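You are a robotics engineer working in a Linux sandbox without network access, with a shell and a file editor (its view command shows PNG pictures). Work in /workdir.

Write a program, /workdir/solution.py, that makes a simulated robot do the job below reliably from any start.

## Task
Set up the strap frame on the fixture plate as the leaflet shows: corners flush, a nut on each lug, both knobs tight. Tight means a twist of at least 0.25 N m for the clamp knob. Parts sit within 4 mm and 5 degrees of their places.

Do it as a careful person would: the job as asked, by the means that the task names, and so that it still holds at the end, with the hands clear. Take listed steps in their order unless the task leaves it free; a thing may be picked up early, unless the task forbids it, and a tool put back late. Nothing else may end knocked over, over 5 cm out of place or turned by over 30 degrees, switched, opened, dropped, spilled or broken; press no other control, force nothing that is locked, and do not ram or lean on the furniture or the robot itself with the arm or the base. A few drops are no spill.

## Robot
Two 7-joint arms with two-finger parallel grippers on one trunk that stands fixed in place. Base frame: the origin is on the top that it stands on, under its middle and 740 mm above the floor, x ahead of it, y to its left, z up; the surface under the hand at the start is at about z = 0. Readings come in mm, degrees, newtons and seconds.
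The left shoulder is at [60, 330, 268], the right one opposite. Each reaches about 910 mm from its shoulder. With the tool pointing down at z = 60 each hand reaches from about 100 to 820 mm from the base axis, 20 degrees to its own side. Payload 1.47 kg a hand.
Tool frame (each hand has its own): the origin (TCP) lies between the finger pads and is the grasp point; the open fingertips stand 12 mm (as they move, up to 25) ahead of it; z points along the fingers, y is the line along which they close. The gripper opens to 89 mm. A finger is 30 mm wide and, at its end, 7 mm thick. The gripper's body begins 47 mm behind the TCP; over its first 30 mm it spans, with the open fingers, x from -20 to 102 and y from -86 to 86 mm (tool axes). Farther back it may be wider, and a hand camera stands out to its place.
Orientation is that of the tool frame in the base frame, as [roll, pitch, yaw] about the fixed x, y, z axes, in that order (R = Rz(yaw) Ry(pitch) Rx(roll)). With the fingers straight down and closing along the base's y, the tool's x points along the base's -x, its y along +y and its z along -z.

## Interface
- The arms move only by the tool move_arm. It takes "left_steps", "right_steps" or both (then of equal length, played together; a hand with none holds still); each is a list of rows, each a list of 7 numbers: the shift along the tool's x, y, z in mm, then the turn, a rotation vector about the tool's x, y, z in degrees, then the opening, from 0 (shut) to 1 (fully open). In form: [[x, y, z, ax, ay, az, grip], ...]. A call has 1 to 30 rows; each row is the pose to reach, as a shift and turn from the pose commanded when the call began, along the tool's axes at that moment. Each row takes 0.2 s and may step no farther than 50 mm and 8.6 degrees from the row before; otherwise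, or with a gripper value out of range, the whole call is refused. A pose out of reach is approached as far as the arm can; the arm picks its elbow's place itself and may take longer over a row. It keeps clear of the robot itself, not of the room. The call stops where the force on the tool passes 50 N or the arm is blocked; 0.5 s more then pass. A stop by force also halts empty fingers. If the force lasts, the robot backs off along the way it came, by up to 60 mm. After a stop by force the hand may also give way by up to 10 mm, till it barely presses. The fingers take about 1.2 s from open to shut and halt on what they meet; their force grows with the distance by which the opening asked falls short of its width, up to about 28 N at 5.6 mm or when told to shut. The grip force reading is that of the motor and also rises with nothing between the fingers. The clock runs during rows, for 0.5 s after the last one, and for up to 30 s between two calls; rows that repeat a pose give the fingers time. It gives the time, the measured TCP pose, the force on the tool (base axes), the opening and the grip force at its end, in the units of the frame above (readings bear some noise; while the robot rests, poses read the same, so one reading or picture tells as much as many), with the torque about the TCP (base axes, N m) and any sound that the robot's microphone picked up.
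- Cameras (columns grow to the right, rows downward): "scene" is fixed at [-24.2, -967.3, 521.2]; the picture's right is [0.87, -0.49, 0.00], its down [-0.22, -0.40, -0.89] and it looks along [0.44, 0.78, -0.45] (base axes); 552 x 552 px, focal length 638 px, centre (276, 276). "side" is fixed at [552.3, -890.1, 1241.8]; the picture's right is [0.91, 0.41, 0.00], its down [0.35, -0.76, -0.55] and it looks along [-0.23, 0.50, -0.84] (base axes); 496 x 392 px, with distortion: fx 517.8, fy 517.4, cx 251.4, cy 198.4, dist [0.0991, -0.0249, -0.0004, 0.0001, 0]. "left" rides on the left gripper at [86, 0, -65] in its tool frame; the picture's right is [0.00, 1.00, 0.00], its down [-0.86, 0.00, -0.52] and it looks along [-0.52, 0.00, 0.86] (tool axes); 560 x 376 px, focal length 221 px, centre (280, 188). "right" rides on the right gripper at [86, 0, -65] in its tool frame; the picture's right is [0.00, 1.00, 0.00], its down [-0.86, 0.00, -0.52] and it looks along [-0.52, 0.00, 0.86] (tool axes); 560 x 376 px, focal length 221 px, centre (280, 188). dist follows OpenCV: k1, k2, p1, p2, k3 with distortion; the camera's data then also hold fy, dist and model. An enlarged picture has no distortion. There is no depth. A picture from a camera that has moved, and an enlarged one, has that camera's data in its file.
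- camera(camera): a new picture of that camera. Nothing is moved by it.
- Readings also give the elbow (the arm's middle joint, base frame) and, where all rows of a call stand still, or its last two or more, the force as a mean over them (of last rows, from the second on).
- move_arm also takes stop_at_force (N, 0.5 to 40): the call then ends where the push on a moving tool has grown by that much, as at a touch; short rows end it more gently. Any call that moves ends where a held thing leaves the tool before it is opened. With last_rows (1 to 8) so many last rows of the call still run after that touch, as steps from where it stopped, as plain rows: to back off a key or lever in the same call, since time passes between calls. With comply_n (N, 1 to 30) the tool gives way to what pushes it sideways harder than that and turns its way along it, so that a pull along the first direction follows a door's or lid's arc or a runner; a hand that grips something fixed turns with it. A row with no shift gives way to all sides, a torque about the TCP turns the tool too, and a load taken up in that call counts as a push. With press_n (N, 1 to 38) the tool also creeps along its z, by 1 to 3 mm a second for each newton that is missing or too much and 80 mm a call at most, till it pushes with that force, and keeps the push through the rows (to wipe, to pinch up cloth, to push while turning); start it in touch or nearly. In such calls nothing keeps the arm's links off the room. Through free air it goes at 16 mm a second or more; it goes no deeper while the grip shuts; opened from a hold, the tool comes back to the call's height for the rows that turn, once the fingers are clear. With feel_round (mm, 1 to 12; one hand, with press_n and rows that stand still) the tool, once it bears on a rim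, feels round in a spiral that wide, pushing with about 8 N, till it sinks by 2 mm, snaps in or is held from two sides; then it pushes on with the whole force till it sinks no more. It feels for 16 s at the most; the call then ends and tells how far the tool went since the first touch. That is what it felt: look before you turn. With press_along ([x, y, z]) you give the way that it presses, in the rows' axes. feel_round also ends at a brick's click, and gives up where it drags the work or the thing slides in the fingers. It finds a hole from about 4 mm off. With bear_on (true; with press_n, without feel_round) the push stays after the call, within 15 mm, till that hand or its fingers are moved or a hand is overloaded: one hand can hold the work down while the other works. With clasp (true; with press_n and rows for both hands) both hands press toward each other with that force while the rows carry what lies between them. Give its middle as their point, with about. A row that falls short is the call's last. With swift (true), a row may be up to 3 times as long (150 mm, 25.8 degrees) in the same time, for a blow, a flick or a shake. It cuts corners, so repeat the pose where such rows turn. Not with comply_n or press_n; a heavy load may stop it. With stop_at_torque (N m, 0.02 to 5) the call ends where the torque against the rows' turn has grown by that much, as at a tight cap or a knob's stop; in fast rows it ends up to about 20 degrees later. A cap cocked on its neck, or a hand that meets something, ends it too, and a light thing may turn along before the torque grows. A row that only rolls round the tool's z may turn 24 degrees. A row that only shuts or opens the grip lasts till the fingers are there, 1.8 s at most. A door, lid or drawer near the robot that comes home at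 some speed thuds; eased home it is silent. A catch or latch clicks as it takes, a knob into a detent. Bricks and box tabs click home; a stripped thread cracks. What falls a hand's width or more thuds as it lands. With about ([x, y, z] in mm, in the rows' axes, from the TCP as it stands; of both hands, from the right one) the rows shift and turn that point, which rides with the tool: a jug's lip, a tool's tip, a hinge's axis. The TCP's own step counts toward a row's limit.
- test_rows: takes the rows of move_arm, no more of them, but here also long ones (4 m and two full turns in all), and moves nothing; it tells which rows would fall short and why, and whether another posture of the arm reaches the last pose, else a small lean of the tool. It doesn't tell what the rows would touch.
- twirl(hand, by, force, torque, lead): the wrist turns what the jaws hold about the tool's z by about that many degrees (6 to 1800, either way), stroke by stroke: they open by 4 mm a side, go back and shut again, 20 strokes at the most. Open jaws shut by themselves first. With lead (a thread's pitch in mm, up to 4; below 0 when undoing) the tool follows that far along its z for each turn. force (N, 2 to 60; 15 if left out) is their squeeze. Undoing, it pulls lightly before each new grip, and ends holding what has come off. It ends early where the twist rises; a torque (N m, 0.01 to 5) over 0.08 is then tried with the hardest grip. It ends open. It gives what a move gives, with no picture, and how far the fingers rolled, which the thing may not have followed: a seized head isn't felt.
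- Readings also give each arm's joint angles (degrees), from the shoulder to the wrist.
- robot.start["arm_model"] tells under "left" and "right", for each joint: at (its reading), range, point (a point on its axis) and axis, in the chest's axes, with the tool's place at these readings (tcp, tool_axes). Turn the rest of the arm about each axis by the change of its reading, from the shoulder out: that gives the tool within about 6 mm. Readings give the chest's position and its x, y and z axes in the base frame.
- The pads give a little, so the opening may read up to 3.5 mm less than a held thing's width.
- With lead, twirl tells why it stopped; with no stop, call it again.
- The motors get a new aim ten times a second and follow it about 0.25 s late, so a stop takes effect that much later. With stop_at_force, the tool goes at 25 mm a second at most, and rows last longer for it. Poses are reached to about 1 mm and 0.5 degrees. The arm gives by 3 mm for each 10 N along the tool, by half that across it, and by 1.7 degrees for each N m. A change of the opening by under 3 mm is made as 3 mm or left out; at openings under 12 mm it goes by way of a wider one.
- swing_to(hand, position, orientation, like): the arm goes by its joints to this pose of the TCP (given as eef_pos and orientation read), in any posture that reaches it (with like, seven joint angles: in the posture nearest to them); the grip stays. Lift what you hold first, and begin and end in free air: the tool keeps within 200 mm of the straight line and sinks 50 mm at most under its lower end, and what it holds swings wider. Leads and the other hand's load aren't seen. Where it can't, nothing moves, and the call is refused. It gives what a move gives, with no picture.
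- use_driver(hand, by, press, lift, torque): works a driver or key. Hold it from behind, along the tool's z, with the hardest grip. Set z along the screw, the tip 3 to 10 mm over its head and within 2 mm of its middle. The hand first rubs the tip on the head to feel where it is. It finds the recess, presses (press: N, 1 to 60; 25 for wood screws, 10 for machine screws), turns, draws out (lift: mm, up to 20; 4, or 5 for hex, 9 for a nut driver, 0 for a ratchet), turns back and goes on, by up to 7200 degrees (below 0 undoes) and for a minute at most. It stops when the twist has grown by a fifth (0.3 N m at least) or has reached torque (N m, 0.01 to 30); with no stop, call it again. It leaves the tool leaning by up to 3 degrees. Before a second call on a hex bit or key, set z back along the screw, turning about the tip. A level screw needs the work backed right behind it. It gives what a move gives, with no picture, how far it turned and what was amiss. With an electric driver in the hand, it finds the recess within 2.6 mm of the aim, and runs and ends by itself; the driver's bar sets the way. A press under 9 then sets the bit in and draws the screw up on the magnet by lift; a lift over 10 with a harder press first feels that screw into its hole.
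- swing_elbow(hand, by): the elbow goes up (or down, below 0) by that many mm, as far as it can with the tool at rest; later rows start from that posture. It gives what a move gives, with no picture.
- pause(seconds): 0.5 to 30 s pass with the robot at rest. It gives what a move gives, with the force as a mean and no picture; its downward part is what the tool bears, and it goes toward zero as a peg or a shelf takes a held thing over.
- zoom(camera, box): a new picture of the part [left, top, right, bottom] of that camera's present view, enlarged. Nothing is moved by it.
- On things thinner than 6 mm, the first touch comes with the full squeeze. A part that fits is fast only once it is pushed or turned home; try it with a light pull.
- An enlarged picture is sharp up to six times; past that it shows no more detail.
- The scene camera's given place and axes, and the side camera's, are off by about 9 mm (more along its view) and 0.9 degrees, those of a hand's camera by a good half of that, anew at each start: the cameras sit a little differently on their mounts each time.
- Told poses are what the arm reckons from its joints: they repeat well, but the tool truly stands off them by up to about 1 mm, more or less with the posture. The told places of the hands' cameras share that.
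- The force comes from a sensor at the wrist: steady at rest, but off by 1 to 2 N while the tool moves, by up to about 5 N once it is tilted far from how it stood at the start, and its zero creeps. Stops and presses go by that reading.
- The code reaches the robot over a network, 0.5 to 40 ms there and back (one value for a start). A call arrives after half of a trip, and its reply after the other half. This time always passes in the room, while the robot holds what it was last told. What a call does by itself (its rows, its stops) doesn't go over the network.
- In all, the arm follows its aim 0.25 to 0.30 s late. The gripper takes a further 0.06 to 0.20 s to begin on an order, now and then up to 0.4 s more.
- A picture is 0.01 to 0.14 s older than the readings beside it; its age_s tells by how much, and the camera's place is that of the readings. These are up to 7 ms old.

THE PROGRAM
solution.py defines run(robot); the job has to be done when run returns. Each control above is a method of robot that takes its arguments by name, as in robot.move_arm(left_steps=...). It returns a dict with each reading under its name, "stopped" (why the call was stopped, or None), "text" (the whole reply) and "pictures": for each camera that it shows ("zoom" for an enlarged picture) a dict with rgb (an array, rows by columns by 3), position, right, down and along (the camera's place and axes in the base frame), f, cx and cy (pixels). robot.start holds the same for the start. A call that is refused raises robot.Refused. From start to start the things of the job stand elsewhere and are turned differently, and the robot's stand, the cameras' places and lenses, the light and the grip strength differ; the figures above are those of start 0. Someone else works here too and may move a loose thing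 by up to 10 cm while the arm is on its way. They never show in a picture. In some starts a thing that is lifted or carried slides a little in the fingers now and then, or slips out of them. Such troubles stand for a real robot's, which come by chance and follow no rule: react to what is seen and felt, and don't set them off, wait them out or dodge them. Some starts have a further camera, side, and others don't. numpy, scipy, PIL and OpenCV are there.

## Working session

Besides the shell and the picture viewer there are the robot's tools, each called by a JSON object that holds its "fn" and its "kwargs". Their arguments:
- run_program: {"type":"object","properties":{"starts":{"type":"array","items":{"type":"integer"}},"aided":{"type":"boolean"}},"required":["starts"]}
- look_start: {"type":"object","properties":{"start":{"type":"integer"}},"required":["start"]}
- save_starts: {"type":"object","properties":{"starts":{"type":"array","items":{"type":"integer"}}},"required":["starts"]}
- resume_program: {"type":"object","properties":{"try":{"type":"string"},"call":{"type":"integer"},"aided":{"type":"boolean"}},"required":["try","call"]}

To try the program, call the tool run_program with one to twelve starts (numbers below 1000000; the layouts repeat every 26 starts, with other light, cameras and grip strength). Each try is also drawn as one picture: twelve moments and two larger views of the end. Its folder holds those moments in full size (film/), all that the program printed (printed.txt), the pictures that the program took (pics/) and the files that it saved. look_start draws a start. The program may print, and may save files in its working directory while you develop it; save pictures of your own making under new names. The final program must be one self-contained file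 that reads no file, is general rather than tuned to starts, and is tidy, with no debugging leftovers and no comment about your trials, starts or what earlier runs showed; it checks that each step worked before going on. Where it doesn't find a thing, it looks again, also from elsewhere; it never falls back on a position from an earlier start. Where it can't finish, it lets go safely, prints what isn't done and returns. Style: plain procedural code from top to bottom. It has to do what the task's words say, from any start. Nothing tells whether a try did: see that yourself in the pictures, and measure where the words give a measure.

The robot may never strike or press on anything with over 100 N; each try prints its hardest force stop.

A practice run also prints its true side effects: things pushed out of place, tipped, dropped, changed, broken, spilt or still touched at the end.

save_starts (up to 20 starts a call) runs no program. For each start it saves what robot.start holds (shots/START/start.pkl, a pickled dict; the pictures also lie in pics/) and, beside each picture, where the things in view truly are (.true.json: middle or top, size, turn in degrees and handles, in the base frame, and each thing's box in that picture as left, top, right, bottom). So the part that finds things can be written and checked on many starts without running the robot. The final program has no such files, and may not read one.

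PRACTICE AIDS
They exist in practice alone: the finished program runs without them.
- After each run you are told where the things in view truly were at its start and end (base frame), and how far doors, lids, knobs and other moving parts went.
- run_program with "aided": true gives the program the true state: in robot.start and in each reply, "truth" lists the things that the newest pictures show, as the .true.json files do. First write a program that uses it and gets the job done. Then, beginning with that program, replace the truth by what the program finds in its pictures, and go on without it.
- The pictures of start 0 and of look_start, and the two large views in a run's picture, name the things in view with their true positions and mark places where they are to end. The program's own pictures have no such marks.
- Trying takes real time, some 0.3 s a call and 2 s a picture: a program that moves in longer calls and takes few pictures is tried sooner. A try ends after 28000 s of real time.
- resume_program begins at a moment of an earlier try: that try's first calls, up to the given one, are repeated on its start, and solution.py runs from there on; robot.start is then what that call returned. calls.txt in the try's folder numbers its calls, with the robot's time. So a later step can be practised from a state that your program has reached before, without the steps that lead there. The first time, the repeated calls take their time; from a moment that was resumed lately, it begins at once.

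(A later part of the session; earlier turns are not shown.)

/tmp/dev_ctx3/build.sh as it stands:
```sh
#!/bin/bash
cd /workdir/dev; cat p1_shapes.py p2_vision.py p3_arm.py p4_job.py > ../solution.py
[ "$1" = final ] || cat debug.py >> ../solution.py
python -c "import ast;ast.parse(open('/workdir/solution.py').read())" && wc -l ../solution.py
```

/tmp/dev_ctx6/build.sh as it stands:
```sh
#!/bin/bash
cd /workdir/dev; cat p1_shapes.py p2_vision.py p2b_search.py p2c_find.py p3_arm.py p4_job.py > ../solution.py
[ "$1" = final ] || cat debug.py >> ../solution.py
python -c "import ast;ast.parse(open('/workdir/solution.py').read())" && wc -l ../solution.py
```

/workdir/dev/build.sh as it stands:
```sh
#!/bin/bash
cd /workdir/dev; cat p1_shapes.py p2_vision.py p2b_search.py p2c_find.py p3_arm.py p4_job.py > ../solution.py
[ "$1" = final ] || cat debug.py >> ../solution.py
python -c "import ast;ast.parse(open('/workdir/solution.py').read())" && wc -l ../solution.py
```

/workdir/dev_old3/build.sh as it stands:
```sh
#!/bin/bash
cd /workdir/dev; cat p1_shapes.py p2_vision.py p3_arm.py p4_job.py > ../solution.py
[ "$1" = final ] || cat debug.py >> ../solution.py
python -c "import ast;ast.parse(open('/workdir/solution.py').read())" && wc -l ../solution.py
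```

```bash
cd /workdir && sed -n 401,760p dev/p4_job.py; cat dev/debug.py
```

```text
def handy_spots(spots, way, points):
    """Of the spots for a thing on its side, those at which a hand can come from its top to stand it up."""
    handy = []
    for tilt in (62, -36):
        axes = hand_axes(heading(way.pose[:, 2]) + 180 * (tilt < 0), tilt)
        grip = pose((*10 * way.pose[:2, 2], 14), axes) @ flat(0, 0, -25)
        roomy = [(cost, spot) for cost, spot in spots if room_at(spot @ grip, 30, points)]
        handy += [option for hand in SIDES for option in reachable(hand, roomy, grip)]
    return list({id(spot): (cost, spot) for cost, spot in sorted(handy, key=lambda option: -option[0])}.values())


def rests(thing, way):
    """The goals, for a hand and a grip, of setting a thing on the bench so that it falls into a way."""
    corners, middle, bounds = (SHAPES[thing['kind']][name] for name in ('corners', 'middle', 'bounds'))
    points, on_side, spots = obstacles(thing), 45 < lean(way.pose) < 135, {}
    for hand in SIDES:
        places = [(cost, flat(x, y, 0, yaw)) for cost, x, y in free_spots(thing, hand) for yaw in range(0, 360, 30)]
        places = [(cost, spot) for cost, spot in places if clearance(spot @ way.pose, [bounds], points, -np.inf) > 15]
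        spots[hand] = handy_spots(places, way, points) if on_side else places

    def goals_for(hand, grip):
        leans, axis, goals = RELEASES @ grip[:3, :3].T, 2 * on_side, []
        off, strain = np.abs(lean(leans) - lean(way.pose)), lean(-RELEASES) + 60 * np.abs(RELEASES[:, 2, 1])
        for k in {np.where(off <= most, strain, 999).argmin() for most in (0.6, way.slack / 2, way.slack)
                  if off.min() <= most}:
            axes = turn((0, 0, heading(way.pose[:, axis]) - heading(leans[k][:, axis]))) @ leans[k]
            rest = pose((*-axes[:2] @ middle, -(corners @ axes[2]).min()), axes)
            goals += [(cost + 3 * off[k] / way.slack, spot @ rest) for cost, spot in spots[hand]]
        return goals

    return goals_for


def plan_set_down(thing):
    """A way to set a thing on the bench where it is easier to take: upright, or as near to that as can be."""
    plans = (plan_move(thing, rests(thing, way)) for way in WAYS[thing['kind']] if way.slack)
    return next((plan for plan in plans if plan), None)


# ---------------------------------------------------------------- taking and setting down

def out_of_reach(hand, T):
    job.refused.append((hand, T))
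    return Trouble(f'the {hand} arm does not reach there')


def come_over(hand, T):
    """Brings a hand into free air over a pose, and makes sure that it can go down to it."""
    use(hand)
    rise(hand)
    if not (travel(hand, overhead(T))
            and 'short' not in job.robot.test_rows(**rows_through(hand, [backed(T, 50), T]))['text']):
        raise out_of_reach(hand, T)


def lost(thing, why, T=None):
    """Notes that a thing has to be looked for, and the pose at which that came out."""
    job.mishaps.append(thing['pose'] if T is None else T)
    thing['sure'] = 0
    return Trouble(why)


def sight(thing, plan, start, spread):
    """Corrects a lying thing's pose from a new picture. Gives its twin pose start, corrected likewise."""
    kind, others, view = thing['kind'], all_but(thing), close_view(plan.hand, thing, 6 + 2 * spread)
    sway = min(15, 70 * spread / SHAPES[kind]['radius'])
    T, share = fit([view], kind, thing['pose'], (spread, spread, 0, 0, 0, sway), others)
    if spread > 2:
        moved, better = fit([view], kind, T, (22, 22, 0, 0, 0, 2 * sway), others, rounds=6)
        T, share = (moved, better) if better > share + 0.1 else (T, share)
    seen = share > (0.3 if colour_share([view], dict(thing, pose=T), others) > 0.15 else 0.5)
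    if not seen or norm(middle_of(dict(thing, pose=T)) - middle_of(thing)) > 8:
        raise lost(thing, f'the {kind} is not where it was', start @ plan.grip)
    corrected, thing['pose'] = T @ inv(thing['pose']) @ start, T
    spins = len(twins(kind, T)) > 6 and lean(T) % 180 < 5
    return pose(corrected[:3, 3], (start if spins else corrected)[:3, :3])


def reach_down(thing, hand, at, height, force):
    """Brings open fingers gently to a height over their pose at a thing."""
    feel(hand, backed(at, height), force)
    if over(hand, backed(at, height)) > (10 if height else 2.5):
        if not job.reading['stopped']:
            raise out_of_reach(hand, at)
        raise lost(thing, f"the hand met something on its way down to the {thing['kind']}", at)


def take(thing, plan):
    """From overhead, grips a thing as planned."""
    hand, kind, wide = plan.hand, thing['kind'], max(plan.pick.opening, 45)
    set_grip(hand, wide)
    start = sight(thing, plan, plan.pick.pose, 5)
    at, boxes, points = start @ plan.grip, finger_boxes(wide, wide) + BODY_BOXES, obstacles()
    height = next((up for up in range(25, 95, 5) if clearance(backed(at, up), boxes, points) > 11), 95)
    reach_down(thing, hand, at, height, 8)
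    start = sight(thing, plan, start, 2)
    closer = start @ plan.grip
    at = pose(at[:3, 3] + at[:3, 1] * apply(inv(at), closer[:3, 3])[1], closer[:3, :3])
    job.opening[hand] = plan.pick.opening
    move(hand, backed(at, height), backed(at, height))
    reach_down(thing, hand, at, 0, 4)
    set_grip(hand, 0)
    if not max(plan.width - 4.5, 0.6) < job.reading[hand + '_grip_width'] < plan.width + 3:
        set_grip(hand, plan.pick.opening)
        raise lost(thing, f'the fingers did not close on the {kind}', at)
    off_x, _, off_z = apply(inv(tool(hand)), at[:3, 3])
    spin = pose(axes=start[:3, :3].T @ thing['pose'][:3, :3])
    thing.update(in_hand=flat(off_x, 0, off_z) @ inv(plan.grip) @ spin, width=plan.width)
    thing['pose'], plan.place.pose, job.held = tool(hand) @ thing['in_hand'], plan.place.pose @ spin, thing


def pick_up(thing, plan):
    come_over(plan.hand, plan.pick.pose @ plan.grip)
    take(thing, plan)
    rise(plan.hand)


def check_hold(hand):
    """Looks at how the load sits in the fingers. Tells whether it is clearly seen there."""
    thing, at = job.held, tool(hand)
    kind, others, view = thing['kind'], all_but(thing), close_view(hand, thing, 12)
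    T, share = fit([view], kind, thing['pose'], (2.5, 1.5, 1, 0.5, 0.5, 0.5), others, at[:3, :3])
    sway = min(28, 400 / SHAPES[kind]['radius'])
    slid, better = fit([view], kind, T, (6, 0.5, 7, 0.3, sway, 0.3), others, at[:3, :3], 5)
    if better > share + 0.12:
        T, share = slid, better
    if share > 0.3:
        thing.update(pose=T, in_hand=inv(at) @ T)
    return share > 0.3


def let_go(hand, opening):
    job.held = None
    set_grip(hand, opening)
    rise(hand)


def set_down(hand, place):
    """Sets the load on the bench."""
    thing = job.held
    come_over(hand, place.pose @ inv(thing['in_hand']))
    seen = check_hold(hand)
    at = place.pose @ inv(thing['in_hand'])
    if seen:
        move(hand, backed(at, 50), backed(at, 12), step=25)
    feel(hand, backed(at, -4), 3)
    level = seen and lean(place.pose) < 1
    thing.update(pose=pose(np.append(thing['pose'][:2, 3], place.pose[2, 3]), place.pose[:3, :3]),
                 sure=0.6 if level else 0.4, checked=False)
    let_go(hand, place.opening)


def free_hand():
    """Sets down what the hand still holds."""
    thing, (hand,) = job.held, job.out
    rise(hand)
    grip = inv(thing['in_hand'])
    for way in WAYS[thing['kind']]:
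        goals = way.slack and reachable(hand, downward(rests(thing, way)(hand, grip), grip, 1 / 30), grip)
        place = goals and roomiest(goals, grip, thing['width'], obstacles(thing), (0, 2.5, 8))
        if place:
            return set_down(hand, place)
    feel(hand, raised(job.aim[hand], -job.aim[hand][2, 3]), 3)
    thing['sure'] = 0
    let_go(hand, thing['width'] + 12)


def cover_of(thing):
    """A part that keeps this one from being lifted. None if there is none."""
    for other in near(thing, parts(), 20):
        counts = [(depth_in(other, skin_points(thing) + up * Z) > 1.5).sum() for up in (0, 4, 8, 14, 20)]
        if max(counts) > 2 * counts[0] + 8:
            return other
    return None


def gap_between(thing, other):
    return -depth_in(other, skin_points(thing)).max()


def set_aside(thing):
    """Moves a part to where it is easier to take, or else one that lies on it or hems it in."""
    neighbours = [other for other in near(thing, parts(), 25) if gap_between(thing, other) < 25]
    neighbours.sort(key=lambda other: 50 * bool(cover_of(other)) + 25 * ('step' in other) + gap_between(thing, other))
    for mover in [thing] + neighbours:
        for _ in range(3):
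            mover = cover_of(mover) or mover
        if 'step' not in mover and doubtful(mover):
            return look_for(mover, 40)
        plan = None if mover['kind'] == 'knob' and 'step' in mover else plan_set_down(mover)
        if plan:
            mover.pop('step', None)
            job.mishaps.append(mover['pose'])
            pick_up(mover, plan)
            return set_down(plan.hand, plan.place)
    raise lost(thing, f"there is no way to grip the {thing['kind']}")


# ---------------------------------------------------------------- fitting the parts

# How far over its seat a part meets what guides it.
LEAD_IN = {'stop pin': 12, 'locating pin': 14, 'long tube': 30, 'short tube': 25, 'lug': PIN_TOP,
           'nut': PIN_TOP - 6, 'bar': STUD_TOP - 25, 'washer': STUD_TOP - 35, 'knob': STUD_TOP - 40}

# For parts that go down between others: the shifts, lengthwise and outward, at which to try to pass them.
SIDESTEPS = {'long tube': ((0, -2), (0, -4), (0, -6)),
             'short tube': ((0, 0), (1.5, 0), (-1.5, 0), (3, 0), (-3, 0)),
             'lug': ((0, 1.2), (0, 2.4), (0, 0), (2, 1.5), (-2, 1.5))}
MOVABLE = ('long tube', 'short tube', 'lug', 'nut', 'bar')
TIGHT = 0.4


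def lower(hand, T, force):
    """Straight down to just under the height of a pose. Tells whether the hand got about that far."""
    feel(hand, raised(job.aim[hand], T[2, 3] - 2 - job.aim[hand][2, 3]), force)
    return over(hand, T) < 5.5


def seat(hand, place):
    """Lowers the load into its place on the plate."""
    thing, kind = job.held, job.held['kind']
    lead, outward = LEAD_IN[kind], np.sign(place[:3, 1] @ place[:3, 3])
    come_over(hand, raised(job.plate[hand] @ place, lead) @ inv(thing['in_hand']))
    goal = plate_seen(hand, [wide_view(hand)]) @ place
    if not check_hold(hand) or kind == 'knob' and (lean(-thing['in_hand']) > 4 or abs(thing['in_hand'][0, 3]) > 3):
        raise Trouble(f'the {kind} has shifted in the fingers')
    move(hand, raised(goal, lead + 22) @ inv(thing['in_hand']), step=25)
    for along, aside in SIDESTEPS.get(kind, [(0, 0)] * 3):
        check_hold(hand)
        at, beside = (goal @ flat(along, outward * shift) @ inv(thing['in_hand']) for shift in (0, aside))
        feel(hand, raised(beside, lead + 4), 6)
        centre_on(hand, beside)
        if kind == 'knob':
            lower(hand, at, 6)
            return
        if kind not in SIDESTEPS:
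            if not lower(hand, at, 7):
                move(hand, job.aim[hand], press_n=14, feel_round=4, press_along=(-job.aim[hand][2, :3]).tolist())
        elif lower(hand, raised(at, 11 if kind == 'lug' else 4), 7):
            centre_on(hand, at)
            lower(hand, at, 8)
        if over(hand, at) < (2.5 if kind == 'washer' else 4):
            return
        move(hand, raised(job.aim[hand], lead + 12 - over(hand, at)), step=10)
    raise Trouble(f'the {kind} does not go into its place')


def slide_home(thing, plan, place):
    """Takes a part that is nearly home and brings it there."""
    hand = plan.hand
    come_over(hand, plan.pick.pose @ plan.grip)
    goal = plate_seen(hand, [wide_view(hand)]) @ place
    take(thing, plan)
    if thing['kind'] in MOVABLE:
        home = nearest_twin(thing, goal) @ inv(thing['in_hand'])
        feel(hand, raised(home, over(hand, home) + 1), 8)
        centre_on(hand, home)
        lower(hand, raised(home, 1), 8)


def screw_down(hand, lowest):
    """Runs the knob in the fingers down its stud. Tells whether it has become tight."""
    job.held = None
    for _ in range(5):
        reply = call('twirl', hand=hand, by=1800, force=25, torque=TIGHT, lead=1.5)
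        job.aim[hand] = tool(hand)
        if reply['stopped'] or tool(hand)[2, 3] < lowest:
            break
    return 'rose to the torque' in str(reply['stopped'])


def fit_part(step):
    """One go at a step: it fits a part, brings one home that is nearly there, or makes way for that."""
    kind, place = PLAN[step]
    thing, goal = choose(step), plate_pose() @ place
    if step != open_steps()[0]:
        return
    for other in without(loose(), thing):
        if home_of(other) is None and (on_plate(other, 0) or gap_between(dict(kind=kind, pose=goal), other) < 3):
            return set_aside(other)
    there = nearly_home(thing, goal)
    goals = [(0, T) for T in twins(kind, thing['pose'] if there else goal)]
    plan = (there or not cover_of(thing)) and plan_move(thing, lambda hand, grip: goals, centred=kind == 'knob')
    if not plan:
        if there and kind == 'knob':
            raise lost(thing, 'the knob on its stud is out of reach')
        return set_aside(thing)
    hand = plan.hand
    if there:
        slide_home(thing, plan, place)
    else:
        pick_up(thing, plan)
        seat(hand, raised(inv(plate_pose()) @ plan.place.pose, plan.place.hover))
    tight = kind != 'knob' or screw_down(hand, (goal @ plan.grip)[2, 3] - 4)
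    let_go(hand, plan.place.opening)

    thing['pose'] = goal = plate_seen(hand, [wide_view(hand)]) @ place
    thing['pose'], share = inspect([close_view(hand, thing, 10)], thing, goal, 3)
    if share < (0.62 if kind == 'washer' and not there else 0.35):
        raise lost(thing, f'the {kind} is not clearly seen in its place')
    thing['goes'] = thing.get('goes', 0) + 1
    limits = (2.6, 3.4) if thing['goes'] > 2 else (1.3 if 'tube' in kind else 2.6, 2)
    if tight and np.less(misfit(thing, goal), limits).all():
        thing.update(step=step, pose=plate_pose() @ place)
    else:
        thing.update(sure=0.6, checked=nearly_home(thing, goal))


def complete(last):
    """Works on, in order, till all steps up to this one are done."""
    why = 'a part does not stay in its place'
    for _ in range(30):
        try:
            if job.held:
                free_hand()
            while astray := [thing for thing in loose() if not thing['sure']]:
                look_for(astray[0], 170)
            if job.shaken:
                review()
            if len(PLAN) - len(parts()) > job.unfound:
                survey()
            if min(open_steps(), default=len(PLAN)) > last:
                return
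            fit_part(open_steps()[0])
        except (Trouble, job.robot.Refused) as trouble:
            why, job.shaken = trouble, True
            print(f'Trying again: {why}.')
    raise Hopeless(why)


def run(robot):
    try:
        get_ready(robot)
        find_plate()
        first_survey()
        for step, (kind, _) in enumerate(PLAN):
            job.shaken = kind in ('bar', 'knob') and kind != PLAN[step - 1][0]
            complete(step)
        job.shaken = True
        complete(len(PLAN) - 1)
    except (Hopeless, Trouble, robot.Refused) as trouble:
        print(f'Stopped: {trouble}.')
    for hand in job.out:
        try:
            if job.held:
                free_hand()
            park(hand)
        except (Trouble, robot.Refused) as trouble:
            print(f'Not cleared away: {trouble}.')
    left = [PLAN[step][0] for step in open_steps()]
    print(f"Not in place: {', '.join(left)}." if left else 'The frame is set up and both knobs are tight.')


# ======== dev only
import time as _time, pickle as _pickle, os as _os, traceback as _tb
np.set_printoptions(suppress=True, linewidth=200, precision=1)
_D = dict(n=0, t0=_time.time(), k=0, depth=0)
def say(*a):
    print('%4d %5.0f' % (_D['n'], _time.time() - _D['t0']), *a, file=open('say.txt', 'a'))
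def _P(T):
    if T is None: return None
    return '[%.1f %.1f %.1f|y%.1f L%.1f]' % (*T[:3, 3], heading(T[:, 1]) - 90, min(lean(T), 180 - lean(T)))
def _keep(tag, obj):
    _D['k'] += 1
    _os.makedirs('d', exist_ok=True)
    _pickle.dump(obj, open('d/%03d_%s.pkl' % (_D['k'], tag), 'wb'))
    return _D['k']
def _slim(views): return [dict(v, cache={}) for v in views]
def _state(): return {k: v for k, v in job.__dict__.items() if k not in ('robot', 'reading')}
class _Spy:
    def __init__(s, robot): s.r, s.start, s.Refused = robot, robot.start, robot.Refused
    def __getattr__(s, name):
        def f(**kw):
            _D['n'] += 1
            try: r = getattr(s.r, name)(**kw)
            except s.Refused as x:
                say('   REFUSED', name, x); raise
            h = kw.get('hand') or ('left' if 'left_steps' in kw else 'right')
            if name == 'test_rows' and 'short' in r['text']: say('   test_rows', r['text'][:300])
            if name in ('move_arm', 'swing_to', 'twirl'):
                opt = {k: v for k, v in kw.items() if not k.endswith('steps') and k not in ('hand', 'position', 'orientation', 'like')}
                say('     ', name[:5], h[0], np.array(r[h + '_eef_pos']), 'F', np.array(r[h + '_contact_force']), 'w', r[h + '_grip_width'], r[h + '_grip_force'], 't%.0f' % r['t'], opt or '', r['stopped'] or '',
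                    np.round(np.array(r[h + '_joint angles']) - kw['like']) if 'like' in kw and np.abs(np.array(r[h + '_joint angles']) - kw['like']).max() > 12 else '')
                if name == 'twirl' or 'feel_round' in kw: say('   TEXT', [l for l in r['text'].split('\n') if not l.startswith(('left_', 'right_', 'chest', 't:'))], r[h + '_moment'], r[h + '_joint angles'])
            return r
        return f
def _wrap(name, after=None, before=None):
    f = globals()[name]
    def g(*a, **kw):
        if before: before(*a, **kw)
        r = f(*a, **kw)
        if after: after(r, *a, **kw)
        return r
    globals()[name] = g
def _fit_after(r, views, kind, T, spread, others=(), axes=np.eye(3), rounds=4):
    import sys
    who = sys._getframe(2).f_code.co_name
    if len(views) == 1 and sys._getframe(3).f_code.co_name != 'find' and who in ('sight', 'check_hold', 'plate_seen', 'inspect', '<genexpr>'):
        m = SHAPES[kind]['middle']
        k = _keep(who, dict(views=_slim(views[:1] if len(views) < 2 else [dict(views[0], rgb=None)]), kind=kind, T0=T, T=r[0], spread=spread, others=[o for o in others if o['kind'] != 'clutter'], axes=axes, share=r[1], tint=job.table_tint))
        say('   fit', k, who, kind, 'share %.2f' % r[1], 'd', axes.T @ (apply(r[0], m) - apply(T, m)), axes.T @ rotvec_of(r[0][:3, :3] @ T[:3, :3].T))
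_wrap('fit', _fit_after)
_wrap('calibrate', lambda r, v, p: say('calibrate', len(v), _P(r), job.camera_fix[v[0]['hand']][:3, 3], _keep('cal', dict(views=_slim(v), plate=p))))
_wrap('map_bench', lambda r, v: say('stock', _keep('stock', dict(views=_slim(v), job=_state(), start={k: x for k, x in job.robot.start.items() if k != 'pictures'})), *['%s %.2f %s;' % (t['kind'], t.get('sure', 1), _P(t['pose'])) for t in job.things if t['kind'] in WAYS and 'step' not in t], sum(t['kind'] == 'clutter' for t in job.things)))
def _ts_before(views, region, last_seen=()):
    _D['had'] = [(t, 'step' in t) for t in parts()]
    if np.ptp(region[1]) < 800: _D['tk'] = _keep('take', dict(views=_slim(views), region=region, last_seen=last_seen, job=_state()))
def _ts_after(r, views, region, last_seen=()):
    if np.ptp(region[1]) < 800:
        had = [t for t, _ in _D['had']]; d = lambda t: '%s %.2f %s;' % (t['kind'], t['sure'], _P(t['pose']))
        say('find', _D['tk'], '%dv r%.0f' % (len(views), np.ptp(region[1]) / 2), 'NEW', *map(d, without(parts(), *had)), *['GONE ' + t['kind'] + _P(t['pose']) for t in without(had, *parts())], *['SHIFTED ' + d(t) for t, f in _D['had'] if f and 'step' not in t])
_wrap('take_stock', _ts_after, _ts_before)
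_wrap('set_aside', before=lambda t: say('ASIDE', t['kind'], _P(t['pose'])))
def _plan_after(r, t, g, centred=False):
    say('plan', t['kind'], _P(t['pose']), '%.0fs' % (_time.time() - _D['tp']), r and '%s cost %.1f w%.0f pick %s -> %s tool %s open %.0f/%.0f hover %.1f' % (r.hand, r.cost, r.width, _P(r.pick.pose @ r.grip), _P(r.place.pose), _P(r.place.pose @ r.grip), r.pick.opening, r.place.opening, r.place.hover), '' if r else _keep('noplan', _state()))
_wrap('plan_move', _plan_after, lambda *a, **k: _D.update(tp=_time.time()))
_wrap('fit_part', before=lambda k: (say('STEP', k, PLAN[k][0], PLAN[k][1][:2, 3], _keep('step', _state()))))
_wrap('travel', lambda r, h, T: r or say('   NO ROUTE', h, _P(T)))
_init = Trouble.__init__
class _Enough(Exception): pass
def _trouble(s, *a):
    say('TROUBLE', *a); _init(s, *a); _D['troubles'] = _D.get('troubles', 0) + 1
    if _D['troubles'] > _MAX_TROUBLES: raise _Enough
Trouble.__init__ = _trouble
def _survey_before():
    _D['surveys'] = _D.get('surveys', 0) + 1
    if _D['surveys'] > _MAX_SURVEYS: raise _Enough
_wrap('survey', before=_survey_before)
_MAX_TROUBLES, _MAX_SURVEYS = 14, 4
_wrap('settle', before=lambda h, T, r: say('         err', (tool(h) - T)[:3, 3], '%.1f' % apart(tool(h), T)[1]) if not r['stopped'] else None)
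_wrap('inspect', lambda r, v, t, g, reach: say('misfit' if reach < 5 else '   review', t['kind'], '%.2f' % r[1], (r[0] - g)[:3, 3], '%.1f' % misfit(dict(t, pose=r[0]), g)[1]) if reach < 5 or r[1] < 0.45 or max(misfit(dict(t, pose=r[0]), g)) > 2 else None)
_run = run
def run(robot):
    try: _run(_Spy(robot))
    except _Enough: print('dev limit')
    except Exception:
        say(_tb.format_exc()); raise
    say('END')
_RES = '/workdir/dev/resume.txt'
if _os.path.exists(_RES):
    import glob as _glob
    _r, _k = open(_RES).read().split()
    def _load(pat): return _pickle.load(open(sorted(_glob.glob(f'/workdir/runs/{_r}/d/{pat}'))[0], 'rb'))
    def get_ready(robot):
        now = dict(robot.start)
        robot.start = dict(_load('*stock*')['start'])
        job.__dict__.update(_load('%03d_step*' % int(_k)), robot=robot, reading=dict(robot.start, **now))
        for hand in SIDES: job.aim[hand] = tool(hand)
        for t in job.things:
            if 'place' in t: t['step'] = min((k for k in range(len(PLAN)) if PLAN[k][0] == t['kind']), key=lambda k: norm((PLAN[k][1] - t['place'])[:2, 3]))
        job.shaken, job.surveys, job.unfound, job.mishaps = False, 0, 0, []
    find_plate = first_survey = lambda: None
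_DROPS = '/workdir/dev/drops.txt'
if _os.path.exists(_DROPS):
    _rng = np.random.default_rng(); _dropped = set(); _seat = seat; _MAX_TROUBLES = 20
    def seat(hand, place):
        step = open_steps()[0]
        if not _dropped:
            _D['plan'] = eval(open(_DROPS).read(), dict(rng=_rng)); _dropped.add(-1); say('DROPS', _D['plan'])
        if step in _D['plan'] and step not in _dropped:
            _dropped.add(step)
            spot = plate_pose() @ flat(_rng.uniform(-95, 95), _rng.uniform(-150, 150), 0, _rng.uniform(-40, 40)) @ pose((0, 0, 0), place[:3, :3]) @ inv(job.held['in_hand'])
            spot[2, 3] = 155
            here = _rng.uniform() < 0.67
            if here: spot = backed(job.aim[hand], -_rng.uniform(0, 60))
            if move(hand, spot) if here else travel(hand, spot):
                say('DROP', job.held['kind'], _P(spot)); w = job.held['width']
                job.robot.move_arm(**{hand + '_steps': [[0] * 6 + [min(1, (w + 12) / 89)]] * 2}); set_grip(hand, 0)
        _seat(hand, place)
```

```bash
cd /workdir && cat dev/drops.off; echo; ls dev; ls runs | tail -12; nproc; free -g; df -h /workdir | tail -1
```

```text
[int(rng.choice([4,5])), int(rng.choice([18,19])), int(rng.choice([0,1,2,3,6,7,8,9,10,11,12,13,14,15,16,17]))]

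base0.py
build.sh
collect.py
debug.py
drops.off
ed.py
ev.sh
exp1.py
exp2.py
exp3.py
fits.py
kin0.py
lint.py
log.sh
p1_shapes.py
p2_vision.py
p2b_search.py
p2c_find.py
p3_arm.py
p4_job.py
span.sh
t_all.py
t_cal.py
t_cand.py
t_chain.py
t_data.py
t_edge.py
t_feat.py
t_find.py
t_geo.py
t_hold.py
t_lib.py
t_map.py
t_off.py
t_plan.py
t_reach.py
t_rev.py
t_seat.py
t_shape.py
t_show.py
t_steps.py
t_take.py
vis.py
021_start2
022_start27
022_start28
022_start30
022_start33
022_start35
023_start26
023_start31
023_start33
023_start37
023_start38
023_start54
2
               total        used        free      shared  buff/cache   available
Mem:               3           0           2           0           0           3
Swap:              0           0           0
/dev/vda        252G   21G   62G  25% /
```

```bash
cd /workdir && dev/build.sh && ls dev/drops.txt dev/resume.txt 2>&1
```

```text
2051 ../solution.py
ls: cannot access 'dev/drops.txt': No such file or directory
ls: cannot access 'dev/resume.txt': No such file or directory
```

{"fn": "run_program", "kwargs": {"starts": [53,55,56,58,60,61,62]}}

```text
start 53: the program ran to its end; ended at 1594 s after 999 calls; force stops 0; side effects: none; picture: runs/024_start53/film.png
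truly, at the start (base frame, mm): stop pin middle [498.0, -217.0, 21.0], turned -63.0 degrees; stop pin middle [461.0, -63.0, 21.0], turned 127.0 degrees; stop pin middle [218.0, -167.0, 21.0], turned -52.0 degrees; stop pin middle [413.0, -461.0, 21.0], turned -54.0 degrees; locating pin middle [216.0, -437.0, 24.0], turned 120.0 degrees; strap lug middle [361.0, -202.0, 18.0], turned -90.0 degrees; weld nut middle [386.0, -148.0, 5.0], turned -168.0 degrees; long frame tube middle [156.0, 233.0, 13.0], turned -172.0 degrees; short frame tube middle [451.0, 126.0, 13.0], turned -103.0 degrees; clamp bar middle [470.0, 426.0, 5.0], turned -56.0 degrees; thick washer middle [361.0, -322.0, 18.0], turned -90.0 degrees; locating pin middle [98.0, -151.0, 24.0], turned 178.0 degrees; strap lug middle [361.0, -264.0, 18.0], turned -90.0 degrees; weld nut middle [449.0, -181.0, 5.0], turned -116.0 degrees; long frame tube middle [222.0, 456.0, 13.0], turned 47.0 degrees; short frame tube middle [442.0, 215.0, 13.0], turned -22.0 degrees
truly, at the end (base frame, mm): stop pin middle [206.0, 105.0, 27.0], turned 19.0 degrees; stop pin middle [356.0, 105.0, 27.0], turned 144.0 degrees; stop pin middle [206.0, -45.0, 27.0], turned -56.0 degrees; stop pin middle [356.0, -45.0, 27.0], turned 9.0 degrees; strap lug middle [306.0, 155.0, 21.0], turned -90.0 degrees; weld nut middle [307.0, 155.0, 29.0], turned 150.0 degrees; long frame tube middle [331.0, 30.0, 31.0], turned 90.0 degrees; short frame tube middle [281.0, -61.0, 31.0], turned -89.0 degrees; clamp bar middle [282.0, -21.0, 48.0], turned -90.0 degrees; thick washer middle [281.0, 80.0, 55.0], turned -120.0 degrees; locating pin middle [256.0, -95.0, 28.0], turned 147.0 degrees; strap lug middle [256.0, -95.0, 21.0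], turned 90.0 degrees; weld nut middle [256.0, -96.0, 29.0], turned -90.0 degrees; long frame tube middle [231.0, 30.0, 31.0], turned -90.0 degrees; short frame tube middle [282.0, 120.0, 31.0], turned -90.0 degrees; clamp bar middle [282.0, 80.0, 48.0], turned -90.0 degrees
Trying again: the lug has slipped out of the fingers.
The frame is set up and both knobs are tight.

start 55: the program ran to its end; ended at 1722 s after 1118 calls; force stops 0; side effects: none; picture: runs/024_start55/film.png
truly, at the start (base frame, mm): stop pin middle [474.0, -273.0, 12.0], turned 86.0 degrees; stop pin middle [216.0, -196.0, 21.0], turned -44.0 degrees; stop pin middle [495.0, -479.0, 21.0], turned -11.0 degrees; stop pin middle [111.0, -186.0, 21.0], turned 93.0 degrees; locating pin middle [491.0, -125.0, 24.0], turned 72.0 degrees; strap lug middle [411.0, -352.0, 18.0], turned -90.0 degrees; weld nut middle [154.0, -180.0, 5.0], turned -126.0 degrees; long frame tube middle [103.0, 218.0, 13.0], turned -166.0 degrees; short frame tube middle [526.0, 173.0, 13.0], turned -81.0 degrees; clamp bar middle [406.0, 223.0, 5.0], turned 20.0 degrees; thick washer middle [411.0, -472.0, 18.0], turned -90.0 degrees; locating pin middle [627.0, -435.0, 24.0], turned 44.0 degrees; strap lug middle [411.0, -414.0, 18.0], turned -90.0 degrees; weld nut middle [478.0, -411.0, 5.0], turned -22.0 degrees; long frame tube middle [410.0, 337.0, 13.0], turned 178.0 degrees; short frame tube middle [161.0, 19.0, 13.0], turned -175.0 degrees
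truly, at the end (base frame, mm): stop pin middle [256.0, -195.0, 27.0], turned 11.0 degrees; stop pin middle [406.0, -195.0, 27.0], turned -24.0 degrees; stop pin middle [256.0, -45.0, 27.0], turned 89.0 degrees; stop pin middle [406.0, -45.0, 27.0], turned -33.0 degrees; locating pin middle [356.0, 5.0, 28.0], turned 87.0 degrees; strap lug middle [356.0, 5.0, 21.0], turned 90.0 degrees; weld nut middle [356.0, 5.0, 29.0], turned -150.0 degrees; long frame tube middle [380.0, -120.0, 31.0], turned -90.0 degrees; short frame tube middle [331.0, -30.0, 31.0], turned -90.0 degrees; clamp bar middle [331.0, -170.0, 48.0], turned 90.0 degrees; thick washer middle [331.0, -170.0, 55.0], turned 30.0 degrees; locating pin middle [306.0, -245.0, 28.0], turned 73.0 degrees; strap lug middle [307.0, -246.0, 21.0], turned 90.0 degrees; weld nut middle [307.0, -245.0, 29.0], turned 30.0 degrees; long frame tube middle [281.0, -120.0, 31.0], turned 90.0 degrees; short frame tube middle [331.0, -211.0, 31.0], turned 90.0 degrees
Trying again: the stop pin is not where it was.
The frame is set up and both knobs are tight.

start 56: the program ran to its end; ended at 1781 s after 1197 calls; force stops 0; side effects: none; picture: runs/024_start56/film.png
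truly, at the start (base frame, mm): stop pin middle [196.0, -153.0, 21.0], turned -138.0 degrees; stop pin middle [276.0, -256.0, 21.0], turned 94.0 degrees; stop pin middle [303.0, -314.0, 21.0], turned -65.0 degrees; stop pin middle [161.0, 113.0, 21.0], turned -100.0 degrees; locating pin middle [561.0, -196.0, 24.0], turned -167.0 degrees; strap lug middle [411.0, -52.0, 18.0], turned -90.0 degrees; weld nut middle [576.0, -49.0, 5.0], turned -68.0 degrees; long frame tube middle [166.0, 491.0, 13.0], turned 128.0 degrees; short frame tube middle [473.0, 556.0, 13.0], turned 85.0 degrees; clamp bar middle [410.0, 484.0, 5.0], turned 77.0 degrees; thick washer middle [411.0, -172.0, 18.0], turned -90.0 degrees; locating pin middle [191.0, -212.0, 24.0], turned 116.0 degrees; strap lug middle [411.0, -114.0, 18.0], turned -90.0 degrees; weld nut middle [355.0, -3.0, 5.0], turned 115.0 degrees; long frame tube middle [272.0, 470.0, 13.0], turned -92.0 degrees; short frame tube middle [381.0, 682.0, 13.0], turned -10.0 degrees
truly, at the end (base frame, mm): stop pin middle [406.0, 255.0, 27.0], turned -74.0 degrees; stop pin middle [256.0, 105.0, 27.0], turned 105.0 degrees; stop pin middle [256.0, 255.0, 27.0], turned -44.0 degrees; stop pin middle [406.0, 105.0, 27.0], turned -140.0 degrees; locating pin middle [306.0, 55.0, 28.0], turned 144.0 degrees; strap lug middle [357.0, 305.0, 21.0], turned -90.0 degrees; weld nut middle [306.0, 55.0, 29.0], turned 30.0 degrees; long frame tube middle [281.0, 180.0, 31.0], turned -90.0 degrees; short frame tube middle [332.0, 270.0, 31.0], turned 90.0 degrees; clamp bar middle [332.0, 229.0, 48.0], turned 90.0 degrees; thick washer middle [331.0, 130.0, 55.0], turned -123.0 degrees; locating pin middle [356.0, 305.0, 28.0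], turned 101.0 degrees; strap lug middle [306.0, 55.0, 21.0], turned -90.0 degrees; weld nut middle [357.0, 305.0, 29.0], turned -150.0 degrees; long frame tube middle [381.0, 180.0, 31.0], turned 90.0 degrees; short frame tube middle [331.0, 89.0, 31.0], turned -90.0 degrees
Trying again: the stop pin has slipped out of the fingers.
Trying again: the nut has slipped out of the fingers.
Trying again: the bar has slipped out of the fingers.
The frame is set up and both knobs are tight.

start 58: the program ran to its end; ended at 1514 s after 958 calls; force stops 0; side effects: none; picture: runs/024_start58/film.png
truly, at the start (base frame, mm): stop pin middle [541.0, -300.0, 21.0], turned -125.0 degrees; stop pin middle [500.0, -107.0, 21.0], turned 117.0 degrees; stop pin middle [170.0, -360.0, 21.0], turned -91.0 degrees; stop pin middle [532.0, -502.0, 21.0], turned -100.0 degrees; locating pin middle [130.0, -108.0, 24.0], turned 162.0 degrees; strap lug middle [411.0, -252.0, 18.0], turned -90.0 degrees; weld nut middle [142.0, -68.0, 5.0], turned 160.0 degrees; long frame tube middle [96.0, 168.0, 13.0], turned -154.0 degrees; short frame tube middle [487.0, 363.0, 13.0], turned 77.0 degrees; clamp bar middle [489.0, 270.0, 5.0], turned -104.0 degrees; thick washer middle [411.0, -372.0, 18.0], turned -90.0 degrees; locating pin middle [134.0, 54.0, 24.0], turned -176.0 degrees; strap lug middle [411.0, -314.0, 18.0], turned -90.0 degrees; weld nut middle [513.0, -231.0, 5.0], turned -105.0 degrees; long frame tube middle [307.0, 267.0, 13.0], turned -82.0 degrees; short frame tube middle [408.0, 352.0, 13.0], turned 3.0 degrees
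truly, at the end (base frame, mm): stop pin middle [256.0, -95.0, 27.0], turned -91.0 degrees; stop pin middle [406.0, 55.0, 27.0], turned 130.0 degrees; stop pin middle [256.0, 55.0, 27.0], turned -11.0 degrees; stop pin middle [406.0, -95.0, 27.0], turned 25.0 degrees; locating pin middle [306.0, -145.0, 28.0], turned -172.0 degrees; strap lug middle [356.0, 106.0, 21.0], turned -90.0 degrees; long frame tube middle [281.0, -20.0, 31.0], turned 90.0 degrees; short frame tube middle [331.0, 71.0, 31.0], turned 90.0 degrees; clamp bar middle [332.0, -71.0, 48.0], turned -90.0 degrees; thick washer middle [331.0, 30.0, 55.0], turned 59.0 degrees; locating pin middle [356.0, 105.0, 28.0], turned 167.0 degrees; strap lug middle [306.0, -145.0, 21.0], turned -90.0 degrees; weld nut middle [306.0, -145.0, 29.0], turned -30.0 degrees; long frame tube middle [381.0, -20.0, 31.0], turned -90.0 degrees; short frame tube middle [332.0, -110.0, 31.0], turned -90.0 degrees; clamp bar middle [332.0, 30.0, 48.0], turned -90.0 degrees
Trying again: the left arm does not reach there.
Trying again: the left arm does not reach there.
Trying again: the left arm does not reach there.
Trying again: the left arm does not reach there.
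The frame is set up and both knobs are tight.

start 60: the program ran to its end; ended at 1551 s after 960 calls; force stops 0; side effects: none; picture: runs/024_start60/film.png
truly, at the start (base frame, mm): stop pin middle [150.0, -272.0, 21.0], turned -34.0 degrees; stop pin middle [489.0, -208.0, 21.0], turned 175.0 degrees; stop pin middle [262.0, -12.0, 21.0], turned 35.0 degrees; stop pin middle [114.0, -97.0, 21.0], turned -10.0 degrees; locating pin middle [156.0, 156.0, 24.0], turned -169.0 degrees; strap lug middle [411.0, -52.0, 18.0], turned -90.0 degrees; weld nut middle [553.0, -93.0, 5.0], turned -76.0 degrees; long frame tube middle [81.0, 491.0, 13.0], turned 131.0 degrees; short frame tube middle [346.0, 492.0, 13.0], turned -83.0 degrees; clamp bar middle [495.0, 184.0, 5.0], turned 39.0 degrees; thick washer middle [411.0, -172.0, 18.0], turned -90.0 degrees; locating pin middle [331.0, -327.0, 24.0], turned 51.0 degrees; strap lug middle [411.0, -114.0, 18.0], turned -90.0 degrees; weld nut middle [476.0, 73.0, 5.0], turned 155.0 degrees; long frame tube middle [227.0, 462.0, 13.0], turned -87.0 degrees; short frame tube middle [447.0, 456.0, 13.0], turned -14.0 degrees
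truly, at the end (base frame, mm): stop pin middle [406.0, 105.0, 27.0], turned -114.0 degrees; stop pin middle [406.0, 255.0, 27.0], turned -142.0 degrees; stop pin middle [256.0, 105.0, 27.0], turned 123.0 degrees; stop pin middle [256.0, 255.0, 27.0], turned 56.0 degrees; locating pin middle [356.0, 305.0, 28.0], turned -178.0 degrees; strap lug middle [306.0, 55.0, 21.0], turned -90.0 degrees; weld nut middle [306.0, 55.0, 29.0], turned -90.0 degrees; long frame tube middle [281.0, 180.0, 31.0], turned -90.0 degrees; short frame tube middle [331.0, 271.0, 31.0], turned -90.0 degrees; clamp bar middle [331.0, 130.0, 48.0], turned 90.0 degrees; thick washer middle [331.0, 130.0, 55.0], turned -123.0 degrees; locating pin middle [306.0, 55.0, 28.0], turned 66.0 degrees; strap lug middle [356.0, 306.0, 21.0], turned -90.0 degrees; weld nut middle [356.0, 305.0, 29.0], turned 150.0 degrees; long frame tube middle [381.0, 179.0, 31.0], turned 90.0 degrees; short frame tube middle [331.0, 88.0, 31.0], turned -90.0 degrees
Trying again: the stop pin is not where it was.
The frame is set up and both knobs are tight.

start 61: the program ran to its end; ended at 1431 s after 902 calls; force stops 0; side effects: none; picture: runs/024_start61/film.png
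truly, at the start (base frame, mm): stop pin middle [168.0, -11.0, 21.0], turned -131.0 degrees; stop pin middle [212.0, 152.0, 21.0], turned 155.0 degrees; stop pin middle [511.0, -374.0, 21.0], turned -73.0 degrees; stop pin middle [153.0, -138.0, 21.0], turned -97.0 degrees; locating pin middle [551.0, -227.0, 24.0], turned -168.0 degrees; strap lug middle [411.0, -102.0, 18.0], turned -90.0 degrees; weld nut middle [172.0, 83.0, 5.0], turned -73.0 degrees; long frame tube middle [175.0, 403.0, 13.0], turned 110.0 degrees; short frame tube middle [557.0, 538.0, 13.0], turned 91.0 degrees; clamp bar middle [427.0, 434.0, 5.0], turned -123.0 degrees; thick washer middle [411.0, -222.0, 18.0], turned -90.0 degrees; locating pin middle [232.0, -54.0, 24.0], turned 123.0 degrees; strap lug middle [411.0, -164.0, 18.0], turned -90.0 degrees; weld nut middle [141.0, -63.0, 5.0], turned 59.0 degrees; long frame tube middle [258.0, 523.0, 13.0], turned 88.0 degrees; short frame tube middle [508.0, 121.0, 13.0], turned 160.0 degrees
truly, at the end (base frame, mm): stop pin middle [256.0, 205.0, 27.0], turned -123.0 degrees; stop pin middle [406.0, 205.0, 27.0], turned -146.0 degrees; stop pin middle [256.0, 55.0, 27.0], turned 26.0 degrees; stop pin middle [406.0, 55.0, 27.0], turned -60.0 degrees; locating pin middle [306.0, 5.0, 28.0], turned -124.0 degrees; strap lug middle [356.0, 255.0, 21.0], turned -90.0 degrees; weld nut middle [356.0, 255.0, 29.0], turned -90.0 degrees; long frame tube middle [281.0, 130.0, 31.0], turned 90.0 degrees; short frame tube middle [330.0, 39.0, 31.0], turned 90.0 degrees; clamp bar middle [332.0, 80.0, 48.0], turned -90.0 degrees; thick washer middle [331.0, 180.0, 55.0], turned -120.0 degrees; locating pin middle [356.0, 255.0, 28.0],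 turned -179.0 degrees; strap lug middle [306.0, 6.0, 21.0], turned -90.0 degrees; weld nut middle [306.0, 5.0, 29.0], turned 90.0 degrees; long frame tube middle [381.0, 130.0, 31.0], turned -90.0 degrees; short frame tube middle [331.0, 221.0, 31.0], turned -90.0 degrees
Trying again: the short tube has slipped out of the fingers.
The frame is set up and both knobs are tight.

start 62: the program ran to its end; ended at 2966 s after 2215 calls; force stops 0; side effects: fx stop3 on the floor; picture: runs/024_start62/film.png
truly, at the start (base frame, mm): stop pin middle [140.0, 15.0, 21.0], turned -143.0 degrees; stop pin middle [387.0, -304.0, 21.0], turned 134.0 degrees; stop pin middle [163.0, -122.0, 21.0], turned 13.0 degrees; stop pin middle [476.0, 75.0, 12.0], turned 89.0 degrees; locating pin middle [134.0, 65.0, 24.0], turned 129.0 degrees; strap lug middle [411.0, -52.0, 18.0], turned -90.0 degrees; weld nut middle [576.0, -156.0, 5.0], turned -109.0 degrees; long frame tube middle [450.0, 617.0, 13.0], turned -112.0 degrees; short frame tube middle [296.0, 421.0, 13.0], turned 136.0 degrees; clamp bar middle [434.0, 472.0, 5.0], turned -81.0 degrees; thick washer middle [411.0, -172.0, 18.0], turned -90.0 degrees; locating pin middle [180.0, 79.0, 24.0], turned 10.0 degrees; strap lug middle [410.0, -122.0, 18.0], turned -91.0 degrees; weld nut middle [516.0, 66.0, 5.0], turned 79.0 degrees; long frame tube middle [450.0, 361.0, 13.0], turned -25.0 degrees; short frame tube middle [504.0, 151.0, 13.0], turned 81.0 degrees
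truly, at the end (base frame, mm): stop pin middle [406.0, 105.0, 27.0], turned 77.0 degrees; stop pin middle [451.0, 129.0, 12.0], turned -149.0 degrees; stop pin middle [406.0, 255.0, 27.0], turned 150.0 degrees; stop pin middle [-253.0, -773.0, -727.0], turned 163.0 degrees; locating pin middle [306.0, 55.0, 28.0], turned 112.0 degrees; strap lug middle [421.0, 368.0, 3.0], turned 76.0 degrees; weld nut middle [576.0, -156.0, 5.0], turned -109.0 degrees; long frame tube middle [525.0, -74.0, 13.0], turned 90.0 degrees; short frame tube middle [154.0, 50.0, 13.0], turned -160.0 degrees; clamp bar middle [434.0, 472.0, 5.0], turned -81.0 degrees; thick washer middle [411.0, -172.0, 18.0], turned -90.0 degrees; locating pin middle [356.0, 305.0, 28.0], turned -9.0 degrees; strap lug middle [410.0, -122.0, 18.0], turned -91.0 degrees; weld nut middle [516.0, 66.0, 5.0], turned 79.0 degrees; long frame tube middle [285.0, 616.0, 13.0], turned -120.0 degrees; short frame tube middle [400.0, 580.0, 13.0], turned 120.0 degrees
Trying again: the short tube has slipped out of the fingers.
Trying again: the short tube is not where it was.
Trying again: the lug has slipped out of the fingers.
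Trying again: there is no way to grip the stop pin.
Trying again: there is no way to grip the stop pin.
Trying again: there is no way to grip the stop pin.
Trying again: there is no way to grip the stop pin.
Trying again: there is no way to grip the stop pin.
Trying again: there is no way to grip the stop pin.
Trying again: there is no way to grip the stop pin.
Trying again: there is no way to grip the stop pin.
dev limit
```

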